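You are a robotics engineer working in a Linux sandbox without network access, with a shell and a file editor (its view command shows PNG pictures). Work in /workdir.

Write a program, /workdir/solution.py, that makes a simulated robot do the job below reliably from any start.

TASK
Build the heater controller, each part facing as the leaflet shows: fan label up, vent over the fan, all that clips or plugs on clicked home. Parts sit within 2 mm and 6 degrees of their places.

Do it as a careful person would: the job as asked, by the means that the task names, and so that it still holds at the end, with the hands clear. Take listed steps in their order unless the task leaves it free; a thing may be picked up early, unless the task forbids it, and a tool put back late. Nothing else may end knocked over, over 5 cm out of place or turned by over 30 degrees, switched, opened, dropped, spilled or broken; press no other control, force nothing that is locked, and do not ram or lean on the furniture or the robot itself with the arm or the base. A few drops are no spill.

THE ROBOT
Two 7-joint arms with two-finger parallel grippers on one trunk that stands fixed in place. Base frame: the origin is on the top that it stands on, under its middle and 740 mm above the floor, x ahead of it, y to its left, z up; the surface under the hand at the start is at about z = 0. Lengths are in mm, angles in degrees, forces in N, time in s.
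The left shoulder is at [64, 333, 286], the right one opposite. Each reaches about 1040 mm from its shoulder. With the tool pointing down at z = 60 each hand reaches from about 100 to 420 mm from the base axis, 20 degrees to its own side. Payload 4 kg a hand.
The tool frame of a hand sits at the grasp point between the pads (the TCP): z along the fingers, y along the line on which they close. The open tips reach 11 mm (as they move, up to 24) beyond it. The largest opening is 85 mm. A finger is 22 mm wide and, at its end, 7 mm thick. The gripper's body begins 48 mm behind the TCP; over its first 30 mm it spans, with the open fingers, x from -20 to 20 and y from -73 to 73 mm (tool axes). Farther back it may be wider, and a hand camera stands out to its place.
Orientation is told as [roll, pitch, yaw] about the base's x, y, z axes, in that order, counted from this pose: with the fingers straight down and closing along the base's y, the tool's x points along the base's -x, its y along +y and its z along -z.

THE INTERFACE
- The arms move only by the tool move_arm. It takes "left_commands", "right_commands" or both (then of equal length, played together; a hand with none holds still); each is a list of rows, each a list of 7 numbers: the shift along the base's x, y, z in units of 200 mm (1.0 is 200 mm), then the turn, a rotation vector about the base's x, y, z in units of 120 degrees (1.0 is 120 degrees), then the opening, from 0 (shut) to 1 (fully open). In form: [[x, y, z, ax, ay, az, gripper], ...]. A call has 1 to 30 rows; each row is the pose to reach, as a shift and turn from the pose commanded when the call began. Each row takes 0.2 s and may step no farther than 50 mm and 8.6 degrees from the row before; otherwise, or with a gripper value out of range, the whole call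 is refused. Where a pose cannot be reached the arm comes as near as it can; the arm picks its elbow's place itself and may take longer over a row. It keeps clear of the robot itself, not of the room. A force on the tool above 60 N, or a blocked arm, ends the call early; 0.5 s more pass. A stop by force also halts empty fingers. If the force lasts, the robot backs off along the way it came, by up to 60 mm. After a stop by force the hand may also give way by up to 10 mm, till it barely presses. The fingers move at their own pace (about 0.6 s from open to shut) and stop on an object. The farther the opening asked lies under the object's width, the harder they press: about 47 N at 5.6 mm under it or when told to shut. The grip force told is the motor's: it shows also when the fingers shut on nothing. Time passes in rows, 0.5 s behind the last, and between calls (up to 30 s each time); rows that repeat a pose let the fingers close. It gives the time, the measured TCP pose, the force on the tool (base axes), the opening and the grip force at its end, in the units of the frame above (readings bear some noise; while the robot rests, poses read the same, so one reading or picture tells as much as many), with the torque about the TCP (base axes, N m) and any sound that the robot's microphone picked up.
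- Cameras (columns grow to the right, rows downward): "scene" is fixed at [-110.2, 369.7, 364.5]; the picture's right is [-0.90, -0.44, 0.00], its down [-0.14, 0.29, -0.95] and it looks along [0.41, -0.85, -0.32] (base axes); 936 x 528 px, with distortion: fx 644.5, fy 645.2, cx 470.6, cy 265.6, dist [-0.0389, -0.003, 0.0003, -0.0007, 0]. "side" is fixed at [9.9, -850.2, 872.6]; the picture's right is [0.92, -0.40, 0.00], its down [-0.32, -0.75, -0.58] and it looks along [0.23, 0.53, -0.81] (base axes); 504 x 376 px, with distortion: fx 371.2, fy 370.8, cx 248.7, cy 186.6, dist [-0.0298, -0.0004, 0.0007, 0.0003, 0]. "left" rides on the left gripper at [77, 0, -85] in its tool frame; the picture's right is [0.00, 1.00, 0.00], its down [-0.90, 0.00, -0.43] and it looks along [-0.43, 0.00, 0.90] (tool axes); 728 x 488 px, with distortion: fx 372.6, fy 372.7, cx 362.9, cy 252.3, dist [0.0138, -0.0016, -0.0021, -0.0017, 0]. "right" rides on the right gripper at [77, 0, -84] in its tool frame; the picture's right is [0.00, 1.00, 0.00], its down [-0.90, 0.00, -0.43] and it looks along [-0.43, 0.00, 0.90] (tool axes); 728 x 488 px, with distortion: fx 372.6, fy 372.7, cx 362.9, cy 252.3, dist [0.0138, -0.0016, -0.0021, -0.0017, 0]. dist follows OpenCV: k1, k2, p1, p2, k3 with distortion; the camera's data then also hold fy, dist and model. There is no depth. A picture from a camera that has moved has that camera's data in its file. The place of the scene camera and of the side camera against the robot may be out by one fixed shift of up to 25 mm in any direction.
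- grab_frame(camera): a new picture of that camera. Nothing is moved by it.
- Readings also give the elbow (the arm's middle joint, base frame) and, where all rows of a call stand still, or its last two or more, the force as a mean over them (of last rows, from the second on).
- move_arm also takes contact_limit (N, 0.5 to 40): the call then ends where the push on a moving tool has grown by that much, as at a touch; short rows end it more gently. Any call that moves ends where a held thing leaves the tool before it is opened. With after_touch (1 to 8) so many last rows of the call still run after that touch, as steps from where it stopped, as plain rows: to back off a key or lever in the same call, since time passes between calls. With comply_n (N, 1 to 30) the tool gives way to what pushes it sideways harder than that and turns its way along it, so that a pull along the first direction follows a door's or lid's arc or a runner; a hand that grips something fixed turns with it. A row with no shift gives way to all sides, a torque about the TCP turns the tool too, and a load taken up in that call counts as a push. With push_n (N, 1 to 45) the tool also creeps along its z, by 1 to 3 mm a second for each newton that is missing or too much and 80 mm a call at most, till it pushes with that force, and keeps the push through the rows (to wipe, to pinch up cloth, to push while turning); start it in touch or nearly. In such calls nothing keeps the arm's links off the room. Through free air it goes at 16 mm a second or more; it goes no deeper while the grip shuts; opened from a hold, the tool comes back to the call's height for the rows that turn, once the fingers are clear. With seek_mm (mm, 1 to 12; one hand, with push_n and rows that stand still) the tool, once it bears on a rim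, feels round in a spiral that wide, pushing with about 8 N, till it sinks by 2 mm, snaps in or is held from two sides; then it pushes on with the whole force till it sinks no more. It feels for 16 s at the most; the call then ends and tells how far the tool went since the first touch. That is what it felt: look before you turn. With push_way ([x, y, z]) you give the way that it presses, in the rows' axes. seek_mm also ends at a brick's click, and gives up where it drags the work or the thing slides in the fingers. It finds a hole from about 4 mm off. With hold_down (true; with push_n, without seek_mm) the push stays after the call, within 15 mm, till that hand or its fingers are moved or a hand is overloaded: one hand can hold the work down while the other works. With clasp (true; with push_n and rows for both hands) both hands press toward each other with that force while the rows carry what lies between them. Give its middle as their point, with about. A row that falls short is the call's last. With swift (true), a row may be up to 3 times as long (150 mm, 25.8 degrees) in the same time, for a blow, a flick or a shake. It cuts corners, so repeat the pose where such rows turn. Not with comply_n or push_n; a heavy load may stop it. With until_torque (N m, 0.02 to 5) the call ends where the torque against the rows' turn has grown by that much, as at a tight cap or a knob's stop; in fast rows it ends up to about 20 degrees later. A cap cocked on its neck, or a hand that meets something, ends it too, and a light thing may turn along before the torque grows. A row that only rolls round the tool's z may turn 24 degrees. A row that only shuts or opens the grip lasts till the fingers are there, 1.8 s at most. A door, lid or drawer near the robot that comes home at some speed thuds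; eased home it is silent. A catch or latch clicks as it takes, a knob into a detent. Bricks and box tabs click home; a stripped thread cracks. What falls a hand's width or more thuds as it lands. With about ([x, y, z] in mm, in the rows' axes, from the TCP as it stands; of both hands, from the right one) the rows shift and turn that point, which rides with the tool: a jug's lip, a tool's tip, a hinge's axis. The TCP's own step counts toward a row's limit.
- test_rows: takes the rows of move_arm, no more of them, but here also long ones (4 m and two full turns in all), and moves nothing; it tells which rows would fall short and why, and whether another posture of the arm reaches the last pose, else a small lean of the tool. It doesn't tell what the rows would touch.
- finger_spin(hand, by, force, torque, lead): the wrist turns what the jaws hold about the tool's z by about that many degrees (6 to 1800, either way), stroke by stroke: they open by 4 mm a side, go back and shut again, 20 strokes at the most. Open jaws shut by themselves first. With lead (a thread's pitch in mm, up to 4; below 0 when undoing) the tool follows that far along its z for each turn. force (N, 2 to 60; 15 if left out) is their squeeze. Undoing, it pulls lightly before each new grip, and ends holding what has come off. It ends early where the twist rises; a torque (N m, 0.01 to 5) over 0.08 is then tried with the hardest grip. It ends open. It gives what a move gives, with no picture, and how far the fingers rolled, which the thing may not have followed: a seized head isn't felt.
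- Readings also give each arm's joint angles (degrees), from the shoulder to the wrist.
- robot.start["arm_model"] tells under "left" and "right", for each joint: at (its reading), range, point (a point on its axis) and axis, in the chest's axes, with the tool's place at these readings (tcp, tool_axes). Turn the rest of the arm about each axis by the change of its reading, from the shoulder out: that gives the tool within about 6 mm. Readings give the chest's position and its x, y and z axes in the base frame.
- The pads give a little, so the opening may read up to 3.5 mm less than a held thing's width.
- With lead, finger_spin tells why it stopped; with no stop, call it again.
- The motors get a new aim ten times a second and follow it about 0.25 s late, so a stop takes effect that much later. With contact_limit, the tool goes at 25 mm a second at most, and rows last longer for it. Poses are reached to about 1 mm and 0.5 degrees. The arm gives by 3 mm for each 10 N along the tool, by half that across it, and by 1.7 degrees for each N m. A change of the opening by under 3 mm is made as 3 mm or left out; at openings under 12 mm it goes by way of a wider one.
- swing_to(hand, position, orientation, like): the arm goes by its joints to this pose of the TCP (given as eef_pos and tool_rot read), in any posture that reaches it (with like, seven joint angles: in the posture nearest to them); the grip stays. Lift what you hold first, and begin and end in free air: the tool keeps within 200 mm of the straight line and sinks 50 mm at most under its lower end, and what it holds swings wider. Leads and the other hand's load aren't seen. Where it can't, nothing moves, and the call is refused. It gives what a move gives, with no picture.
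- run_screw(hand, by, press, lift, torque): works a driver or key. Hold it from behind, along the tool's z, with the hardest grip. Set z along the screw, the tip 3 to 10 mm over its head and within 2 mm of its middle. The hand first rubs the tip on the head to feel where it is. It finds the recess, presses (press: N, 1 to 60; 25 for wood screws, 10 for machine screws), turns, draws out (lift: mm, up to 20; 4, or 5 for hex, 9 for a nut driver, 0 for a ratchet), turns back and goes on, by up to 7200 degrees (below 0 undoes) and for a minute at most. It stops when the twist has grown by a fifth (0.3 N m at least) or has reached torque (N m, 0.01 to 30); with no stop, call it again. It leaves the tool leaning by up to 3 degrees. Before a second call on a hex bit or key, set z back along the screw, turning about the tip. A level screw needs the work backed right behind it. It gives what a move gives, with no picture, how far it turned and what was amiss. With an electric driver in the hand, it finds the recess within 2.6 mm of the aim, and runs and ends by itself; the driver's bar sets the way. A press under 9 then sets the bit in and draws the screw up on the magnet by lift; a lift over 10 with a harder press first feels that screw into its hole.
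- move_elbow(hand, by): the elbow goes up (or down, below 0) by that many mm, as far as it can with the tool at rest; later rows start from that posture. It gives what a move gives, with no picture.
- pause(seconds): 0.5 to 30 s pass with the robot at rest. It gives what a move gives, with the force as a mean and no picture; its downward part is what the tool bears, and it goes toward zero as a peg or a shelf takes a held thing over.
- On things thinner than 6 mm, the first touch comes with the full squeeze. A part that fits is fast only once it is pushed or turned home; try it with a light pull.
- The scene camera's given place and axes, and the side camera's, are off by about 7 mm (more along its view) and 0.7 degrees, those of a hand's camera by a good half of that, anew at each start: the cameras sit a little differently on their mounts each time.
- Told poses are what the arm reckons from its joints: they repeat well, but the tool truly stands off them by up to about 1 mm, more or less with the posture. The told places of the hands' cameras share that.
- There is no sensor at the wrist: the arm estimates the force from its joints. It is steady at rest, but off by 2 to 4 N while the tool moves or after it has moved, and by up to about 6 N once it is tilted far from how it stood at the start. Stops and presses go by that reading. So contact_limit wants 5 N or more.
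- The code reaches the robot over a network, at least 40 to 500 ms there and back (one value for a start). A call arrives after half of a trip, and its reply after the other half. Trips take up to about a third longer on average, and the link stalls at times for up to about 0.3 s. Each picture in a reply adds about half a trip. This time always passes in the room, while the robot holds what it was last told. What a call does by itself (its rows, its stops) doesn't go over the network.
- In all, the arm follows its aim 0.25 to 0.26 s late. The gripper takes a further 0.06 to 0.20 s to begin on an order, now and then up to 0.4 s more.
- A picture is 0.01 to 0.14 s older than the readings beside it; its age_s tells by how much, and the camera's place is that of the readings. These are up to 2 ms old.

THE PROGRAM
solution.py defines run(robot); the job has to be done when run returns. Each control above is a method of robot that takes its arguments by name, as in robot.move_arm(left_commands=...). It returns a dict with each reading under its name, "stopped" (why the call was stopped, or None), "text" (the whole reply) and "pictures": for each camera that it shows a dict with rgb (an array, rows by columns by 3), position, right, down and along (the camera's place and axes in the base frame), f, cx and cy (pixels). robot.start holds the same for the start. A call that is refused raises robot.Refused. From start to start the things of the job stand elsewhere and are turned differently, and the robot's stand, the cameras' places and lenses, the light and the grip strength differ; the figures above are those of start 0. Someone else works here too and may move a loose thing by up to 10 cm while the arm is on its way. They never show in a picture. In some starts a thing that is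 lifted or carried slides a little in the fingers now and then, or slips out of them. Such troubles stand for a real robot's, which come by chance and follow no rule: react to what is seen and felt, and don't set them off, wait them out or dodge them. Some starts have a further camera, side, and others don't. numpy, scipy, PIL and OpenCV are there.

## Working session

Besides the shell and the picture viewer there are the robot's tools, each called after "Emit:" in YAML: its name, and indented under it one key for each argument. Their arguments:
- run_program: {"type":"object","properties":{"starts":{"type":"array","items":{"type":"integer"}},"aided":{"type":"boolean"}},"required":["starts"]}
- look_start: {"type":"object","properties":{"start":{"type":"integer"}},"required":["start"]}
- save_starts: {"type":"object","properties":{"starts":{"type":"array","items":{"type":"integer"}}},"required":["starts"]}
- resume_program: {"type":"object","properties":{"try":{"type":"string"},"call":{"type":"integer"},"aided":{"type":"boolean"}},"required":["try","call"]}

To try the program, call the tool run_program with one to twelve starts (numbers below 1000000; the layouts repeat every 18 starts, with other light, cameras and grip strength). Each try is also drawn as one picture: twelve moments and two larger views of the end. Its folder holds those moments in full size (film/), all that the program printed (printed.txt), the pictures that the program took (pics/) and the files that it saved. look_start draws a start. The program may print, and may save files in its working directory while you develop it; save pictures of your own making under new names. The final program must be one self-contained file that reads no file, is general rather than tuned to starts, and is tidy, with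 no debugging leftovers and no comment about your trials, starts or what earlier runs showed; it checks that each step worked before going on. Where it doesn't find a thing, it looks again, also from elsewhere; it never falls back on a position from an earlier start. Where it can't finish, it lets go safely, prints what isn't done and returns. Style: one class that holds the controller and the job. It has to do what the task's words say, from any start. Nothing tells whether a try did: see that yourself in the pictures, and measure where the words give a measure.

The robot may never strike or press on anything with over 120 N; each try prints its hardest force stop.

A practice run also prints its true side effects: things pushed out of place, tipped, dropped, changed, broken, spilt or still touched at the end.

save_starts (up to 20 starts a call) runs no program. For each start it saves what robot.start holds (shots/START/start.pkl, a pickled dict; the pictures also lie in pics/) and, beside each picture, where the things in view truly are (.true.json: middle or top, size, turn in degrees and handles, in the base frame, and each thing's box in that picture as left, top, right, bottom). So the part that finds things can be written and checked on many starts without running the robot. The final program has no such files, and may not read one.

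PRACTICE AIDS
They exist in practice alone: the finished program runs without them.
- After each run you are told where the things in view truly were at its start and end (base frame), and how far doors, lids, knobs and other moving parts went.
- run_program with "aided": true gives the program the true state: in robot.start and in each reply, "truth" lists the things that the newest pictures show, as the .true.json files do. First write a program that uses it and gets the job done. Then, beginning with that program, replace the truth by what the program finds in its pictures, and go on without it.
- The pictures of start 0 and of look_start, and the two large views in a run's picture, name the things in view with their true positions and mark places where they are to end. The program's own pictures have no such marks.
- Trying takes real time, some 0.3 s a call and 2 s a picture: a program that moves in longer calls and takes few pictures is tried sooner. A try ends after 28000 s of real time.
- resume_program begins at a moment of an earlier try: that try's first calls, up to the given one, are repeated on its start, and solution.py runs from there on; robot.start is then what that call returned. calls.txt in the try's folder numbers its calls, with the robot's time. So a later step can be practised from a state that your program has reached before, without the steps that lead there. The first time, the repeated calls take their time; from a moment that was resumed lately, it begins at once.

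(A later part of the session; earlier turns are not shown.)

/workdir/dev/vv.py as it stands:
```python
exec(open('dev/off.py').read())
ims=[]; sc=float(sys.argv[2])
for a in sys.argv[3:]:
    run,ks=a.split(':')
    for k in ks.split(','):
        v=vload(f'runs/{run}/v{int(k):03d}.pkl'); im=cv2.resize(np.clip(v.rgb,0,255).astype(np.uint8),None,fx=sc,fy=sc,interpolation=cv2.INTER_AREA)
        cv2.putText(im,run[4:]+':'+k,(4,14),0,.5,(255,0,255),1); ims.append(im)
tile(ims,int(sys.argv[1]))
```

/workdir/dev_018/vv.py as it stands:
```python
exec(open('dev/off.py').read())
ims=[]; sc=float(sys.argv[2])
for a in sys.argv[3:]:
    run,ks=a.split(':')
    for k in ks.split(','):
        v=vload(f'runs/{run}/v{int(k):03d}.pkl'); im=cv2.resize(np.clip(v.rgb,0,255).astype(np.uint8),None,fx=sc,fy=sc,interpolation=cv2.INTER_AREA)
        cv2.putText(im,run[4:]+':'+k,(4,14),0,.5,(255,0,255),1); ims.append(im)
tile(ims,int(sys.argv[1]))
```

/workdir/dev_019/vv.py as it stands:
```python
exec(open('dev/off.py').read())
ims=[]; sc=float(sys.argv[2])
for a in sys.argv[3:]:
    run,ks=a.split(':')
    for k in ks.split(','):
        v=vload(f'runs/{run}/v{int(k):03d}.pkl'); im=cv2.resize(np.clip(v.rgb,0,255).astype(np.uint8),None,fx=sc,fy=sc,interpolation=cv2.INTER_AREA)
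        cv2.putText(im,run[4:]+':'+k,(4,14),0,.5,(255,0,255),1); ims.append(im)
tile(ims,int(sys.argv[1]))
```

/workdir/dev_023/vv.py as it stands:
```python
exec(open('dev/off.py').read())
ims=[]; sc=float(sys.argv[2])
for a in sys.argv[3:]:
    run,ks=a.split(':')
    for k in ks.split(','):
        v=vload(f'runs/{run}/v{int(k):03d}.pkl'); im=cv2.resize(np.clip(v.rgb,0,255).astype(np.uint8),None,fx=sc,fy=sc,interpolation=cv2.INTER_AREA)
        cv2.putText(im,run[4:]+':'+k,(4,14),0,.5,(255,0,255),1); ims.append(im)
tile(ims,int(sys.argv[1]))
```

Emit:
run_program:
  starts: [50,51,52,53,54,55,57,58,59,63,67,92]

```text
start 50: the program ran to its end; ended at 1127 s after 876 calls; force stops 0; side effects: none; picture: runs/023_start50/film.png
truly, at the start (base frame, mm): controller base middle [333.0, -421.0, 13.0], turned -85.0 degrees; controller board middle [434.0, -244.0, 17.0], turned -102.0 degrees; cooling fan middle [73.0, -650.0, 10.0], turned -45.0 degrees; power module middle [52.0, -569.0, 11.0], turned -170.0 degrees; humidity sensor middle [236.0, -832.0, 12.0], turned 49.0 degrees; board spacer middle [175.0, -405.0, 5.0], turned -104.0 degrees; board spacer middle [191.0, -288.0, 5.0], turned -112.0 degrees; board spacer middle [152.0, -176.0, 5.0], turned -179.0 degrees; board spacer middle [460.0, -158.0, 5.0], turned -49.0 degrees; board clip middle [233.0, -258.0, 6.0], turned 87.0 degrees; board clip middle [128.0, -568.0, 6.0], turned 104.0 degrees; board clip middle [456.0, -340.0, 6.0], turned -157.0 degrees; board clip middle [265.0, -78.0, 6.0], turned 86.0 degrees; relay middle [295.0, -241.0, 8.0], turned -35.0 degrees; relay middle [359.0, -49.0, 8.0], turned -62.0 degrees; radio module middle [61.0, -224.0, 9.0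], turned 53.0 degrees
truly, at the end (base frame, mm): controller base middle [335.0, -420.0, 13.0], turned -86.0 degrees; controller board middle [334.0, -392.0, 19.0], turned -86.0 degrees; cooling fan middle [366.0, -477.0, 15.0], turned 5.0 degrees; power module middle [309.0, -469.0, 16.0], turned -86.0 degrees; board spacer middle [315.0, -438.0, 10.0], turned -130.0 degrees; board spacer middle [309.0, -349.0, 10.0], turned -108.0 degrees; board spacer middle [357.0, -436.0, 10.0], turned 79.0 degrees; board spacer middle [350.0, -346.0, 10.0], turned -90.0 degrees; board clip middle [316.0, -439.0, 23.0], turned 75.0 degrees; board clip middle [358.0, -435.0, 23.0], turned -156.0 degrees; board clip middle [351.0, -346.0, 23.0], turned 29.0 degrees; relay middle [331.0, -363.0, 28.0], turned -85.0 degrees; relay middle [333.0, -383.0, 28.0], turned -85.0 degrees; radio module middle [334.0, -404.0, 25.0], turned -85.0 degrees; terminal plug middle [336.0, -423.0, 26.0], turned -86.0 degrees; controller hood middle [335.0, -420.0, 32.0], turned -86.0 degrees

start 51: the program ran to its end; ended at 978 s after 847 calls; force stops 0; side effects: none; picture: runs/023_start51/film.png
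truly, at the start (base frame, mm): controller base middle [299.0, -466.0, 13.0], turned -89.0 degrees; controller board middle [387.0, -207.0, 17.0], turned -87.0 degrees; cooling fan middle [137.0, -488.0, 10.0], turned 1.0 degrees; power module middle [54.0, -548.0, 11.0], turned -34.0 degrees; humidity sensor middle [279.0, -828.0, 12.0], turned 7.0 degrees; board spacer middle [309.0, -38.0, 5.0], turned 99.0 degrees; board spacer middle [456.0, -241.0, 5.0], turned 92.0 degrees; board spacer middle [312.0, -196.0, 5.0], turned -115.0 degrees; board spacer middle [154.0, -265.0, 5.0], turned 77.0 degrees; board clip middle [496.0, -216.0, 6.0], turned 111.0 degrees; board clip middle [281.0, -256.0, 6.0], turned 137.0 degrees; board clip middle [252.0, -301.0, 6.0], turned 14.0 degrees; board clip middle [237.0, -348.0, 6.0], turned 7.0 degrees; relay middle [463.0, -393.0, 8.0], turned -85.0 degrees; relay middle [531.0, -173.0, 8.0], turned 11.0 degrees; radio module middle [229.0, -102.0, 9.0], turned 111.0 degrees
truly, at the end (base frame, mm): controller base middle [302.0, -467.0, 13.0], turned -90.0 degrees; controller board middle [302.0, -440.0, 19.0], turned -90.0 degrees; cooling fan middle [327.0, -526.0, 15.0], turned 0.0 degrees; power module middle [271.0, -514.0, 16.0], turned -90.0 degrees; humidity sensor middle [272.0, -542.0, 17.0], turned 90.0 degrees; board spacer middle [281.0, -394.0, 10.0], turned 24.0 degrees; board spacer middle [323.0, -484.0, 10.0], turned 33.0 degrees; board spacer middle [322.0, -394.0, 10.0], turned -160.0 degrees; board clip middle [322.0, -394.0, 23.0], turned 67.0 degrees; board clip middle [280.0, -394.0, 23.0], turned 91.0 degrees; board clip middle [323.0, -484.0, 23.0], turned -32.0 degrees; board clip middle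 [281.0, -484.0, 23.0], turned 36.0 degrees; relay middle [302.0, -431.0, 28.0], turned -89.0 degrees; relay middle [302.0, -411.0, 28.0], turned -90.0 degrees; radio module middle [302.0, -452.0, 25.0], turned -90.0 degrees; terminal plug middle [302.0, -470.0, 27.0], turned -90.0 degrees

start 52: the program ran to its end; ended at 1285 s after 971 calls; force stops 0; side effects: none; picture: runs/023_start52/film.png
truly, at the start (base frame, mm): controller base middle [330.0, 38.0, 13.0], turned -90.0 degrees; controller board middle [375.0, 200.0, 17.0], turned -90.0 degrees; cooling fan middle [262.0, -133.0, 10.0], turned -157.0 degrees; power module middle [83.0, 78.0, 11.0], turned 78.0 degrees; humidity sensor middle [269.0, -276.0, 12.0], turned -119.0 degrees; board spacer middle [207.0, -19.0, 5.0], turned 43.0 degrees; board spacer middle [515.0, 375.0, 5.0], turned -142.0 degrees; board spacer middle [219.0, 127.0, 5.0], turned 57.0 degrees; board spacer middle [343.0, 386.0, 5.0], turned 35.0 degrees; board clip middle [322.0, 217.0, 6.0], turned -142.0 degrees; board clip middle [435.0, -8.0, 6.0], turned 172.0 degrees; board clip middle [154.0, 69.0, 6.0], turned 11.0 degrees; board clip middle [236.0, 204.0, 6.0], turned 20.0 degrees; relay middle [436.0, 109.0, 8.0], turned -150.0 degrees; relay middle [271.0, 329.0, 8.0], turned 168.0 degrees; radio module middle [269.0, 267.0, 9.0], turned -57.0 degrees
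truly, at the end (base frame, mm): controller base middle [333.0, 38.0, 13.0], turned -91.0 degrees; controller board middle [333.0, 66.0, 19.0], turned -91.0 degrees; cooling fan middle [359.0, -22.0, 15.0], turned 179.0 degrees; power module middle [302.0, -8.0, 16.0], turned 90.0 degrees; humidity sensor middle [302.0, -37.0, 17.0], turned -91.0 degrees; board spacer middle [313.0, 111.0, 10.0], turned 42.0 degrees; board spacer middle [312.0, 21.0, 10.0], turned 149.0 degrees; board spacer middle [355.0, 111.0, 10.0], turned 41.0 degrees; board spacer middle [354.0, 21.0, 10.0], turned -29.0 degrees; board clip middle [355.0, 111.0, 23.0], turned -159.0 degrees; board clip middle [354.0, 21.0, 23.0], turned -175.0 degrees; board clip middle [313.0, 111.0, 23.0], turned 40.0 degrees; board clip middle [312.0, 21.0, 23.0], turned 8.0 degrees; relay middle [333.0, 74.0, 28.0], turned -91.0 degrees; relay middle [333.0, 95.0, 28.0], turned 90.0 degrees; radio module middle [333.0, 54.0, 25.0], turned -90.0 degrees

start 53: the program ran to its end; ended at 998 s after 890 calls; force stops 0; side effects: none; picture: runs/023_start53/film.png
truly, at the start (base frame, mm): controller base middle [308.0, 131.0, 13.0], turned -135.0 degrees; controller board middle [461.0, 224.0, 17.0], turned -142.0 degrees; cooling fan middle [97.0, 90.0, 10.0], turned -70.0 degrees; power module middle [106.0, -7.0, 11.0], turned 49.0 degrees; humidity sensor middle [142.0, 271.0, 12.0], turned 37.0 degrees; board spacer middle [596.0, 391.0, 5.0], turned -14.0 degrees; board spacer middle [440.0, 300.0, 5.0], turned -83.0 degrees; board spacer middle [385.0, 322.0, 5.0], turned -141.0 degrees; board spacer middle [486.0, 474.0, 5.0], turned -21.0 degrees; board clip middle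 [417.0, 357.0, 6.0], turned -97.0 degrees; board clip middle [345.0, 7.0, 6.0], turned 67.0 degrees; board clip middle [175.0, 129.0, 6.0], turned 17.0 degrees; board clip middle [631.0, 162.0, 6.0], turned 114.0 degrees; relay middle [633.0, 241.0, 8.0], turned 26.0 degrees; relay middle [454.0, 79.0, 8.0], turned -55.0 degrees; radio module middle [310.0, 335.0, 9.0], turned 80.0 degrees
truly, at the end (base frame, mm): controller base middle [310.0, 132.0, 13.0], turned -135.0 degrees; controller board middle [329.0, 152.0, 19.0], turned -135.0 degrees; cooling fan middle [286.0, 73.0, 15.0], turned -135.0 degrees; humidity sensor middle [235.0, 102.0, 17.0], turned 44.0 degrees; board spacer middle [312.0, 105.0, 10.0], turned -109.0 degrees; board spacer middle [283.0, 135.0, 10.0], turned -172.0 degrees; board spacer middle [376.0, 169.0, 10.0], turned -70.0 degrees; board clip middle [377.0, 169.0, 23.0], turned -128.0 degrees; board clip middle [347.0, 199.0, 23.0], turned 66.0 degrees; board clip middle [312.0, 105.0, 23.0], turned 1.0 degrees; board clip middle [283.0, 135.0, 23.0], turned 68.0 degrees; relay middle [350.0, 172.0, 28.0], turned -135.0 degrees; relay middle [336.0, 159.0, 28.0], turned -135.0 degrees; radio module middle [321.0, 143.0, 25.0], turned -135.0 degrees; terminal plug middle [308.0, 130.0, 27.0], turned -135.0 degrees; controller hood middle [310.0, 132.0, 32.0], turned -135.0 degrees

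start 54: the program ran to its end; ended at 1044 s after 904 calls; force stops 0; side effects: none; picture: runs/023_start54/film.png
truly, at the start (base frame, mm): controller base middle [325.0, -390.0, 13.0], turned -90.0 degrees; controller board middle [357.0, -176.0, 17.0], turned -94.0 degrees; cooling fan middle [287.0, -604.0, 10.0], turned 165.0 degrees; power module middle [398.0, -587.0, 11.0], turned 98.0 degrees; humidity sensor middle [200.0, -419.0, 12.0], turned 145.0 degrees; board spacer middle [180.0, -357.0, 5.0], turned -125.0 degrees; board spacer middle [241.0, -295.0, 5.0], turned 35.0 degrees; board spacer middle [442.0, -153.0, 5.0], turned 76.0 degrees; board spacer middle [237.0, -369.0, 5.0], turned -38.0 degrees; board clip middle [105.0, -433.0, 6.0], turned 68.0 degrees; board clip middle [174.0, -30.0, 6.0], turned 100.0 degrees; board clip middle [231.0, -215.0, 6.0], turned -161.0 degrees; board clip middle [448.0, -340.0, 6.0], turned -82.0 degrees; relay middle [190.0, -317.0, 8.0], turned 30.0 degrees; relay middle [410.0, -396.0, 8.0], turned -135.0 degrees; radio module middle [425.0, -93.0, 9.0], turned 17.0 degrees
truly, at the end (base frame, mm): controller base middle [329.0, -390.0, 13.0], turned -91.0 degrees; controller board middle [330.0, -363.0, 19.0], turned -91.0 degrees; cooling fan middle [354.0, -450.0, 15.0], turned 179.0 degrees; power module middle [298.0, -437.0, 16.0], turned 89.0 degrees; humidity sensor middle [298.0, -465.0, 17.0], turned 89.0 degrees; board spacer middle [308.0, -407.0, 10.0], turned -126.0 degrees; board spacer middle [309.0, -317.0, 10.0], turned -32.0 degrees; board spacer middle [352.0, -317.0, 10.0], turned 62.0 degrees; board spacer middle [350.0, -408.0, 10.0], turned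 -39.0 degrees; board clip middle [352.0, -318.0, 23.0], turned 39.0 degrees; board clip middle [310.0, -317.0, 23.0], turned -163.0 degrees; board clip middle [350.0, -408.0, 23.0], turned -99.0 degrees; relay middle [331.0, -334.0, 28.0], turned -91.0 degrees; relay middle [330.0, -354.0, 28.0], turned -90.0 degrees; radio module middle [330.0, -375.0, 25.0], turned -91.0 degrees; terminal plug middle [330.0, -393.0, 27.0], turned -92.0 degrees

start 55: the program ran to its end; ended at 1243 s after 818 calls; force stops 0; side effects: none; picture: runs/023_start55/film.png
truly, at the start (base frame, mm): controller base middle [268.0, -426.0, 13.0], turned -148.0 degrees; controller board middle [353.0, -237.0, 17.0], turned -88.0 degrees; cooling fan middle [132.0, -600.0, 10.0], turned 119.0 degrees; power module middle [119.0, -703.0, 11.0], turned 101.0 degrees; humidity sensor middle [149.0, -789.0, 12.0], turned -120.0 degrees; board spacer middle [378.0, -116.0, 5.0], turned 52.0 degrees; board spacer middle [167.0, -96.0, 5.0], turned -11.0 degrees; board spacer middle [409.0, -72.0, 5.0], turned 123.0 degrees; board spacer middle [259.0, -170.0, 5.0], turned 92.0 degrees; board clip middle [242.0, -220.0, 6.0], turned -142.0 degrees; board clip middle [422.0, -145.0, 6.0], turned -74.0 degrees; board clip middle [347.0, -68.0, 6.0], turned -115.0 degrees; board clip middle [479.0, -123.0, 6.0], turned -149.0 degrees; relay middle [192.0, -244.0, 8.0], turned 119.0 degrees; relay middle [617.0, -139.0, 8.0], turned 83.0 degrees; radio module middle [246.0, -262.0, 9.0], turned -99.0 degrees
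truly, at the end (base frame, mm): controller base middle [269.0, -426.0, 13.0], turned -149.0 degrees; controller board middle [293.0, -412.0, 19.0], turned -149.0 degrees; cooling fan middle [232.0, -479.0, 15.0], turned 121.0 degrees; power module middle [214.0, -425.0, 16.0], turned -149.0 degrees; humidity sensor middle [190.0, -440.0, 17.0], turned -150.0 degrees; board spacer middle [343.0, -406.0, 10.0], turned 9.0 degrees; board spacer middle [321.0, -371.0, 10.0], turned 79.0 degrees; board spacer middle [244.0, -417.0, 10.0], turned 37.0 degrees; board clip middle [244.0, -417.0, 23.0], turned 158.0 degrees; board clip middle [321.0, -371.0, 23.0], turned -118.0 degrees; board clip middle [343.0, -406.0, 23.0], turned -174.0 degrees; board clip middle [266.0, -453.0, 23.0], turned 137.0 degrees; relay middle [318.0, -397.0, 28.0], turned -149.0 degrees; relay middle [301.0, -407.0, 28.0], turned -149.0 degrees; radio module middle [283.0, -419.0, 25.0], turned -149.0 degrees; terminal plug middle [267.0, -428.0, 26.0], turned -148.0 degrees

start 57: the program ran to its end; ended at 1402 s after 1009 calls; force stops 0; side effects: none; picture: runs/023_start57/film.png
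truly, at the start (base frame, mm): controller base middle [179.0, 121.0, 13.0], turned 61.0 degrees; controller board middle [433.0, 204.0, 17.0], turned -94.0 degrees; cooling fan middle [357.0, 65.0, 10.0], turned -6.0 degrees; power module middle [116.0, -32.0, 11.0], turned 95.0 degrees; humidity sensor middle [175.0, -85.0, 12.0], turned 167.0 degrees; board spacer middle [248.0, 258.0, 5.0], turned 135.0 degrees; board spacer middle [213.0, 482.0, 5.0], turned 81.0 degrees; board spacer middle [469.0, 344.0, 5.0], turned -28.0 degrees; board spacer middle [313.0, 200.0, 5.0], turned -43.0 degrees; board clip middle [461.0, 400.0, 6.0], turned -39.0 degrees; board clip middle [218.0, -22.0, 6.0], turned -73.0 degrees; board clip middle [493.0, 89.0, 6.0], turned 113.0 degrees; board clip middle [404.0, 372.0, 6.0], turned -87.0 degrees; relay middle [218.0, 360.0, 8.0], turned -115.0 degrees; relay middle [440.0, -42.0, 8.0], turned 70.0 degrees; radio module middle [280.0, 305.0, 9.0], turned -164.0 degrees
truly, at the end (base frame, mm): controller base middle [180.0, 119.0, 13.0], turned 61.0 degrees; controller board middle [167.0, 95.0, 19.0], turned 61.0 degrees; cooling fan middle [186.0, 183.0, 15.0], turned 61.0 degrees; power module middle [229.0, 146.0, 16.0], turned 62.0 degrees; humidity sensor middle [243.0, 171.0, 17.0], turned -119.0 degrees; board spacer middle [170.0, 144.0, 10.0], turned -63.0 degrees; board spacer middle [207.0, 124.0, 10.0], turned -58.0 degrees; board spacer middle [164.0, 45.0, 10.0], turned -88.0 degrees; board spacer middle [127.0, 65.0, 10.0], turned -74.0 degrees; board clip middle [164.0, 45.0, 23.0], turned -113.0 degrees; board clip middle [170.0, 144.0, 23.0], turned -56.0 degrees; board clip middle [207.0, 124.0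, 23.0], turned 129.0 degrees; board clip middle [127.0, 65.0, 23.0], turned -161.0 degrees; relay middle [153.0, 69.0, 28.0], turned 61.0 degrees; relay middle [163.0, 87.0, 28.0], turned 61.0 degrees; radio module middle [173.0, 105.0, 25.0], turned 62.0 degrees

start 58: the program ran to its end; ended at 1314 s after 1044 calls; force stops 0; side effects: none; picture: runs/023_start58/film.png
truly, at the start (base frame, mm): controller base middle [325.0, -290.0, 13.0], turned -90.0 degrees; controller board middle [409.0, -103.0, 17.0], turned -96.0 degrees; cooling fan middle [102.0, -437.0, 10.0], turned -139.0 degrees; power module middle [205.0, -382.0, 11.0], turned -151.0 degrees; humidity sensor middle [158.0, -604.0, 12.0], turned 48.0 degrees; board spacer middle [272.0, -148.0, 5.0], turned -145.0 degrees; board spacer middle [392.0, -10.0, 5.0], turned 122.0 degrees; board spacer middle [429.0, -19.0, 5.0], turned 151.0 degrees; board clip middle [353.0, 13.0, 6.0], turned -111.0 degrees; board clip middle [126.0, -218.0, 6.0], turned 142.0 degrees; board clip middle [514.0, -4.0, 6.0], turned -70.0 degrees; board clip middle [550.0, 20.0, 6.0], turned -87.0 degrees; relay middle [216.0, -93.0, 8.0], turned -134.0 degrees; relay middle [180.0, -297.0, 8.0], turned 100.0 degrees; radio module middle [473.0, -107.0, 9.0], turned 8.0 degrees; terminal plug middle [124.0, -44.0, 6.0], turned 77.0 degrees
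truly, at the end (base frame, mm): controller base middle [326.0, -290.0, 13.0], turned -91.0 degrees; controller board middle [327.0, -263.0, 19.0], turned -91.0 degrees; cooling fan middle [351.0, -350.0, 15.0], turned -1.0 degrees; power module middle [295.0, -337.0, 16.0], turned -91.0 degrees; humidity sensor middle [295.0, -365.0, 17.0], turned 89.0 degrees; board spacer middle [349.0, -218.0, 10.0], turned -146.0 degrees; board spacer middle [307.0, -217.0, 10.0], turned 92.0 degrees; board spacer middle [305.0, -307.0, 10.0], turned -161.0 degrees; board spacer middle [346.0, -308.0, 10.0], turned 121.0 degrees; board clip middle [349.0, -218.0, 23.0], turned -128.0 degrees; board clip middle [305.0, -307.0, 23.0], turned 155.0 degrees; board clip middle [307.0, -217.0, 23.0], turned -102.0 degrees; board clip middle [347.0, -308.0, 23.0], turned -105.0 degrees; relay middle [327.0, -234.0, 28.0], turned -91.0 degrees; relay middle [327.0, -254.0, 28.0], turned 89.0 degrees; radio module middle [327.0, -275.0, 25.0], turned -91.0 degrees

start 59: the program ran to its end; ended at 1229 s after 946 calls; force stops 0; side effects: none; picture: runs/023_start59/film.png
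truly, at the start (base frame, mm): controller base middle [353.0, -479.0, 13.0], turned -85.0 degrees; controller board middle [279.0, -267.0, 17.0], turned -92.0 degrees; cooling fan middle [136.0, -440.0, 10.0], turned 76.0 degrees; power module middle [204.0, -483.0, 11.0], turned 112.0 degrees; humidity sensor middle [120.0, -712.0, 12.0], turned 67.0 degrees; board spacer middle [341.0, -76.0, 5.0], turned 69.0 degrees; board spacer middle [336.0, -159.0, 5.0], turned -44.0 degrees; board spacer middle [448.0, -227.0, 5.0], turned 107.0 degrees; board spacer middle [484.0, -483.0, 5.0], turned 92.0 degrees; board clip middle [228.0, -536.0, 6.0], turned 13.0 degrees; board clip middle [170.0, -186.0, 6.0], turned -87.0 degrees; board clip middle [377.0, -276.0, 6.0], turned -74.0 degrees; board clip middle [171.0, -294.0, 6.0], turned 174.0 degrees; relay middle [188.0, -544.0, 8.0], turned 25.0 degrees; relay middle [409.0, -606.0, 8.0], turned -159.0 degrees; radio module middle [386.0, -329.0, 9.0], turned 176.0 degrees
truly, at the end (base frame, mm): controller base middle [357.0, -480.0, 13.0], turned -86.0 degrees; controller board middle [355.0, -451.0, 19.0], turned -86.0 degrees; cooling fan middle [387.0, -536.0, 15.0], turned 94.0 degrees; power module middle [331.0, -529.0, 16.0], turned 94.0 degrees; humidity sensor middle [332.0, -557.0, 17.0], turned 94.0 degrees; board spacer middle [379.0, -495.0, 10.0], turned 0.0 degrees; board spacer middle [330.0, -408.0, 10.0], turned -102.0 degrees; board spacer middle [372.0, -405.0, 10.0], turned 77.0 degrees; board clip middle [330.0, -409.0, 23.0], turned -13.0 degrees; board clip middle [379.0, -495.0, 23.0], turned -173.0 degrees; board clip middle [372.0, -405.0, 23.0], turned -101.0 degrees; board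 clip middle [337.0, -498.0, 23.0], turned 147.0 degrees; relay middle [353.0, -423.0, 28.0], turned -85.0 degrees; relay middle [354.0, -443.0, 28.0], turned -86.0 degrees; radio module middle [356.0, -463.0, 25.0], turned -85.0 degrees; terminal plug middle [357.0, -482.0, 27.0], turned 95.0 degrees

start 63: the program ran to its end; ended at 1613 s after 1263 calls; force stops 0; side effects: none; picture: runs/023_start63/film.png
truly, at the start (base frame, mm): controller base middle [285.0, -441.0, 13.0], turned -84.0 degrees; controller board middle [373.0, -189.0, 17.0], turned -98.0 degrees; cooling fan middle [94.0, -495.0, 10.0], turned 57.0 degrees; power module middle [126.0, -619.0, 11.0], turned -73.0 degrees; humidity sensor middle [422.0, -615.0, 12.0], turned -96.0 degrees; board spacer middle [447.0, -211.0, 5.0], turned 140.0 degrees; board spacer middle [172.0, -220.0, 5.0], turned -162.0 degrees; board spacer middle [167.0, -441.0, 5.0], turned -95.0 degrees; board spacer middle [282.0, -251.0, 5.0], turned -77.0 degrees; board clip middle [174.0, -514.0, 6.0], turned 130.0 degrees; board clip middle [253.0, 8.0, 6.0], turned -128.0 degrees; board clip middle [185.0, -402.0, 6.0], turned 145.0 degrees; board clip middle [448.0, -141.0, 6.0], turned 125.0 degrees; relay middle [399.0, -326.0, 8.0], turned 4.0 degrees; relay middle [106.0, -141.0, 8.0], turned 67.0 degrees; radio module middle [182.0, -176.0, 9.0], turned 74.0 degrees
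truly, at the end (base frame, mm): controller base middle [287.0, -442.0, 13.0], turned -85.0 degrees; controller board middle [285.0, -414.0, 19.0], turned -85.0 degrees; cooling fan middle [318.0, -498.0, 15.0], turned 95.0 degrees; power module middle [261.0, -491.0, 16.0], turned -85.0 degrees; humidity sensor middle [264.0, -519.0, 17.0], turned -85.0 degrees; board spacer middle [268.0, -460.0, 10.0], turned -81.0 degrees; board clip middle [260.0, -371.0, 23.0], turned 180.0 degrees; board clip middle [302.0, -367.0, 23.0], turned 162.0 degrees; board clip middle [268.0, -460.0, 23.0], turned 90.0 degrees; board clip middle [310.0, -457.0, 23.0], turned 84.0 degrees; relay middle [283.0, -385.0, 28.0], turned -85.0 degrees; relay middle [284.0, -406.0, 29.0], turned -85.0 degrees; radio module middle [286.0, -426.0, 25.0], turned -85.0 degrees; terminal plug middle [288.0, -444.0, 27.0], turned -85.0 degrees; controller hood middle [287.0, -442.0, 32.0], turned -85.0 degrees; display module middle [287.0, -442.0, 57.0], turned -85.0 degrees

start 67: the program ran to its end; ended at 1420 s after 1066 calls; force stops 0; side effects: none; picture: runs/023_start67/film.png
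truly, at the start (base frame, mm): controller base middle [235.0, -423.0, 13.0], turned -93.0 degrees; controller board middle [340.0, -231.0, 17.0], turned -90.0 degrees; cooling fan middle [6.0, -551.0, 10.0], turned -135.0 degrees; power module middle [180.0, -635.0, 11.0], turned 40.0 degrees; humidity sensor middle [301.0, -548.0, 12.0], turned -24.0 degrees; board spacer middle [61.0, -570.0, 5.0], turned -94.0 degrees; board spacer middle [316.0, -100.0, 5.0], turned -112.0 degrees; board spacer middle [276.0, -98.0, 5.0], turned 166.0 degrees; board spacer middle [377.0, -407.0, 5.0], turned -171.0 degrees; board clip middle [418.0, -380.0, 6.0], turned 155.0 degrees; board clip middle [97.0, 21.0, 6.0], turned -89.0 degrees; board clip middle [272.0, -298.0, 6.0], turned -10.0 degrees; board clip middle [377.0, -78.0, 6.0], turned -89.0 degrees; relay middle [195.0, -248.0, 8.0], turned 26.0 degrees; relay middle [402.0, -170.0, 8.0], turned -78.0 degrees; radio module middle [265.0, -229.0, 9.0], turned 68.0 degrees
truly, at the end (base frame, mm): controller base middle [237.0, -424.0, 13.0], turned -94.0 degrees; controller board middle [239.0, -396.0, 19.0], turned -94.0 degrees; cooling fan middle [258.0, -485.0, 15.0], turned -94.0 degrees; power module middle [203.0, -469.0, 16.0], turned 85.0 degrees; humidity sensor middle [201.0, -497.0, 17.0], turned -95.0 degrees; board spacer middle [263.0, -353.0, 10.0], turned -131.0 degrees; board spacer middle [221.0, -350.0, 10.0], turned 149.0 degrees; board clip middle [256.0, -443.0, 23.0], turned -104.0 degrees; board clip middle [214.0, -440.0, 23.0], turned -63.0 degrees; board clip middle [221.0, -350.0, 23.0], turned 1.0 degrees; board clip middle [263.0, -353.0, 23.0], turned -108.0 degrees; relay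 middle [239.0, -387.0, 28.0], turned 86.0 degrees; relay middle [241.0, -368.0, 28.0], turned -94.0 degrees; radio module middle [238.0, -408.0, 25.0], turned -94.0 degrees; terminal plug middle [237.0, -427.0, 27.0], turned -93.0 degrees; controller hood middle [237.0, -424.0, 32.0], turned -94.0 degrees

start 92: the program ran to its end; ended at 687 s after 462 calls; force stops 0; side effects: none; picture: runs/023_start92/film.png
truly, at the start (base frame, mm): controller base middle [207.0, 114.0, 13.0], turned -139.0 degrees; controller board middle [400.0, 256.0, 17.0], turned -145.0 degrees; cooling fan middle [152.0, 352.0, 10.0], turned -52.0 degrees; power module middle [-8.0, -88.0, 11.0], turned 170.0 degrees; humidity sensor middle [33.0, 109.0, 12.0], turned 141.0 degrees; board spacer middle [235.0, 329.0, 5.0], turned -17.0 degrees; board spacer middle [99.0, 273.0, 5.0], turned 47.0 degrees; board spacer middle [610.0, 258.0, 5.0], turned -169.0 degrees; board spacer middle [540.0, 165.0, 5.0], turned 115.0 degrees; board clip middle [351.0, 321.0, 6.0], turned -56.0 degrees; board clip middle [95.0, 47.0, 6.0], turned 17.0 degrees; board clip middle [461.0, 215.0, 6.0], turned 69.0 degrees; board clip middle [255.0, 248.0, 6.0], turned -138.0 degrees; relay middle [456.0, 447.0, 8.0], turned 141.0 degrees; relay middle [296.0, 416.0, 8.0], turned 70.0 degrees; radio module middle [619.0, 130.0, 9.0], turned 64.0 degrees
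truly, at the end (base frame, mm): controller base middle [211.0, 116.0, 13.0], turned -139.0 degrees; controller board middle [233.0, 135.0, 19.0], turned -139.0 degrees; cooling fan middle [152.0, 352.0, 10.0], turned -52.0 degrees; power module middle [-8.0, -88.0, 11.0], turned 170.0 degrees; humidity sensor middle [33.0, 109.0, 12.0], turned 141.0 degrees; board spacer middle [252.0, 180.0, 10.0], turned -30.0 degrees; board spacer middle [185.0, 121.0, 10.0], turned 45.0 degrees; board spacer middle [212.0, 90.0, 10.0], turned 143.0 degrees; board spacer middle [280.0, 149.0, 10.0], turned 125.0 degrees; board clip middle [212.0, 89.0, 23.0], turned -121.0 degrees; board clip middle [72.0, -26.0, 6.0], turned 15.0 degrees; board clip middle [280.0, 149.0, 23.0], turned 79.0 degrees; board clip middle [252.0, 180.0, 23.0], turned -142.0 degrees; relay middle [456.0, 447.0, 8.0], turned 141.0 degrees; relay middle [296.0, 416.0, 8.0], turned 70.0 degrees; radio module middle [619.0, 130.0, 9.0], turned 64.0 degrees
```

```bash
cd /workdir && python3 dev/sum.py 023 1100
```

```text
start50  spa. spa. spa. spa. boa. cli! cli! cli! cli! rel>..! rel>.>.! rad>.! plu>.! fan. sen. pow. hoo! dis! kno! kno! END t 1127.1 real 1794 calls 876
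start51  spa. spa. spa. spa. boa. cli! cli! cli! cli! rel>..! rel>.>..! rad! plu>.! fan. sen. pow. hoo.! dis! kno! kno! END t 978.4 real 1764 calls 847
start52  spa. spa. spa. spa[T:fingers did not close on it][N:spacer 0.73][I:spacer 0.65]. boa. cli! cli! cli! cli! rel>.[DROP]U[N:relay 0.66][I:relay 0.68].! rel>.>... rad..! plu>.! fan. sen. pow. hoo! dis! kno! kno! END t 1284.4 real 1986 calls 971
start53  spa. spa. spa. spa. boa. cli! cli! cli! cli! rel>.U.! rel>..! rad.! plu>.! fan. sen. pow>.. hoo.! dis! kno! kno! END t 998.1 real 1737 calls 890
start54  spa. spa. spa. spa. boa. cli! cli! cli! cli! rel>.>.! rel>.>..! rad.! plu>.! fan. sen. pow. hoo.! dis! kno! kno! END t 1044.0 real 1676 calls 904
start55  spa. spa. spa. spa. boa. cli! cli! cli! cli! rel>.! rel>.>..! rad! plu>.! fan. sen. pow. hoo.! dis! kno! kno! END t 1242.7 real 2015 calls 818
start57  spa. spa[DROP][N:spacer 0.72][I:spacer 0.63]. spa. spa. boa. cli! cli! cli! cli....! rel>.! rel>.>.! rad! plu>.! fanU[DROP][N:fan 0.67][I:fan 0.58]. sen. pow. hoo! dis.! kno.! kno! END t 1402.3 real 2166 calls 1009
start58  spa. spa. spa. spa. boa. cli..! cli[T:fingers did not close on it][N:clip 0.81][I:clip 0.69]! cli.! cli....! rel>.! rel>.>.! rad! plu>.>.! fan. sen. pow. hoo.! dis! kno! kno! END t 1313.8 real 1940 calls 1044
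start59  spa. spa. spa. spa. boa. cli! cli! cli! cli! rel>..! rel>.>..! radU[N:radio 0.38][I:radio 0.53]! plu>.[T:fingers did not close on it][N:plug 0.68][I:plug 0.59]! fan. sen. pow. hoo.! dis! kno! kno! END t 1228.9 real 2015 calls 946
start63  spa.. spa. spa. spa. boa. cli! cli! cli.! cli! rel>.>..! relU>[DROP][N:relay 0.61][I:relay 0.70]>..! rad! plu>.! fanU. sen.. pow. hoo.! dis[T:has slid in fingers].[I:display 0.65]! kno! kno[DROP][N:knob 0.83][I:knob 0.71]>.[I:knob 0.71]>.U[I:knob 0.73]! END t 1612.7 real 2267 calls 1263
start67  spa. spa.. spa. spa. boa. cli...! cli! cli! cli! rel>..! rel>.>.! rad>..! plu>.>..! fan. sen. pow. hoo! dis! kno! kno! END t 1419.7 real 2441 calls 1066
start92  spa. spa. spa. spa>.. boa. cli! cli! cli! cli[N:clip 0.66][I:clip 0.49]>[DROP]UU[I:clip 0.53][T:there is no way to take there]UU[I:clip 0.55][T:there is no way to take there]UU[I:clip 0.55][T:there is no way to take there]UU[I:clip 0.54][T:there is no way to take there]UU[I:clip 0.57][T:there is no way to take there] RuntimeError: the clip: there is no way to take it there END t 686.6 real 1222 calls 462
```

```bash
cd /workdir && grep -n "" runs/023_start92/log.txt | sed -n '66,110p' | cut -c1-260; head -4 runs/023_start92/log.txt | cut -c1-330
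```

```text
66:  v32 seated clip q=0.77 a=0.91 [0.59 0.02 0.  ] 0.0
67:== clip #266 t=351.1 real=849
68: PLAN #267 clip right dir=0 tilt=0 cost=0.5 direct spin 135 [255. 248.  29.] -> [249. 178.  46.]
69:   elbow right t=358.3 [71.2, 53.2, 0.1, 66.2, -0.4, 60.6, 18.9]
70:  v33 refit clip s=0.63 d [0.07 0.8  0.  ] 0.0 z 0.05
71:  v34 held clip slide=-0.9 q=0.44 gap 12.8
72:  v34 refit assembly s=0.62 d [-0.6   0.63  0.28] 0.08 z 0.79
73:  push [ 0.26 -0.21] 6.8:-0 4.8:-0 2.4:1 -0.3:2 -0.3:7 -0.4:10 -0.4:13 -0.5:16 -0.6:22(-2,-5) -1.4:24(-2,-6)<snap> | left [ 0.56  0.69 -1.44] [0. 0. 2.]
74:  v35 refit assembly s=0.63 d [ 0.28  0.48 -0.3 ] 0.09 z 0.49
75:  v35 seated clip q=0.84 a=0.84 [0.44 0.27 0.  ] 0.0
76:== clip #303 t=393.4 real=907
77: PLAN #306 clip left dir=255 tilt=0 cost=1.0 direct spin 75 [351. 321.  29.] -> [209.  88.  46.]
78:  v36 refit clip s=0.75 d [0.99 0.61 0.  ] 0.0 z 0.05
79:   elbow left t=422.8 [36.2, 24.0, -28.0, 133.2, 24.5, 27.5, -5.2]
80:  v37 held clip slide=-0.3 q=0.40 gap 12.8
81:  v37 refit assembly s=0.68 d [-0.11 -1.47 -0.24] -0.27 z 0.25
82:  push [-0.06 -0.02] 7.5:1 5.0:0 2.8:-1 0.4:3 0.3:8 0.2:13 -0.6:20<snap> | left [ 0.24 -0.42 -0.61] [ 2. -0. -1.]
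83:  v38 refit assembly s=0.61 d [ 0.17 -0.06  0.13] 0.03 z 0.38
84:  v38 seated clip q=0.79 a=0.87 [ 0.15 -0.44  0.  ] 0.0
85:== clip #337 t=438.5 real=962
86: PLAN #338 clip left dir=285 tilt=-12 cost=2.8 direct spin -240 [100.  48.  28.] -> [186. 118.  45.]
87:  v39 refit clip s=0.00 d [ 6.97 -1.73  0.  ] 0.0 z 0.05
88:  v40 NOTICED clip 0.66 [ 72. -26.   0.] up [0. 0. 1.]
89:   elbow left t=467.2 [-9.1, 23.8, 26.7, 104.6, -12.5, 54.7, -78.8]
90:   elbow left t=473.1 [-78.9, 24.5, 16.7, 90.5, -7.8, 66.0, -82.6]
91:  v43 INSPECT clip 0.49 views 3 [ 72. -27.   0.] up [-0.  0.  1.] was [0. 0. 1.]
92: PLAN #366 hood right dir=90 tilt=-12 cost=0.3 stage roll 0 [ 129. -116.   68.] -> [-65. 200.  68.]
93:  v44 refit hood s=0.63 d [0.27 0.12 0.  ] 0.0 z 0.0
94:   #378 t=510.0 {} [70.1, 61.9, 205.7] F [-0.7, -1.0, -3.2] gap 0.0 STOP: stopped in row 10 (right hand): the held thing left the tool; the commanded pose is now the measured one  
95:  TROUBLE the right arm was stopped: stopped in row 10 (right hand): the held thing left the tool; the commanded pose is now the measured one
96:  UNTWIST left [-78.8, 24.5, 16.8, 90.5, -7.9, 65.9, -82.6] [-88.8, 16.1, 1.9, 79.4, -0.5, 84.4, 0.7]
97:  UNTWIST right [55.8, 25.2, 23.8, 90.6, -11.1, 66.8, -50.6] [59.8, 16.2, 0.0, 79.3, -0.1, 84.6, 0.2]
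98:  v46 INSPECT clip 0.53 views 2 [ 72. -26.   0.] up [ 0. -0.  1.] was [-0.  0.  1.]
99:  TROUBLE there is no way to take it there
100:  UNTWIST left [-89.7, 24.4, 0.7, 90.1, -0.2, 65.6, 0.5] [-88.6, 16.0, 2.1, 79.6, -0.5, 84.3, 0.8]
101:  UNTWIST right [35.2, 14.9, -6.0, 104.4, 1.9, 60.9, -7.6] [58.3, 8.0, -2.2, 89.8, 0.7, 82.1, -0.7]
102:   elbow right t=573.5 [78.4, 30.4, -10.4, 114.0, 9.1, 36.4, -14.8]
103:  v48 INSPECT clip 0.55 views 2 [ 72. -26.   0.] up [-0. -0.  1.] was [ 0. -0.  1.]
104:  TROUBLE there is no way to take it there
105:  UNTWIST left [-89.5, 24.4, 0.8, 89.9, -0.3, 65.7, 0.5] [-88.5, 16.1, 2.3, 79.5, -0.6, 84.4, 0.8]
106:  UNTWIST right [45.3, 14.5, 7.0, 104.7, -2.2, 61.2, -3.5] [55.9, 8.1, -4.3, 89.8, 0.6, 82.0, -0.4]
107:  v50 INSPECT clip 0.55 views 2 [ 72. -26.   0.] up [-0.  0.  1.] was [-0. -0.  1.]
108:  TROUBLE there is no way to take it there
109:  UNTWIST left [-89.6, 24.4, 0.9, 90.0, -0.3, 65.7, 0.5] [-88.5, 16.0, 2.3, 79.5, -0.6, 84.3, 0.8]
110:  UNTWIST right [31.9, 15.2, -9.7, 104.1, 2.7, 61.2, -8.3] [57.6, 8.2, -2.9, 89.6, 0.7, 82.3, -0.7]
  runners-up 
  runners-up 
survey bas0.82 spa0.67 spa0.67 spa0.67 spa0.57 boa0.69 cli0.88 cli0.86 cli0.85 cli0.85 rel0.78 rel0.77 rad0.66 plu0.67 fan0.66 sen0.70 pow0.70 hoo0.76 dis0.71 kno0.90 kno0.88
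{'left': array([-0.37,  0.67,  2.5 , -0.34, -0.15, -0.14]), 'right': array([ 0.43,  1.1 , -4.45,  0.33, -0.31, -0.44])}
```

```bash
cd /workdir && python3 dev/vv.py 4 0.6 023_start92:39,40,41,42,43,44,45,46; ls runs/023_start92/film
```

```text
00_0s.png
01_24s.png
02_76s.png
03_105s.png
04_131s.png
05_167s.png
06_218s.png
07_271s.png
08_337s.png
09_440s.png
10_558s.png
11_687s.png
```

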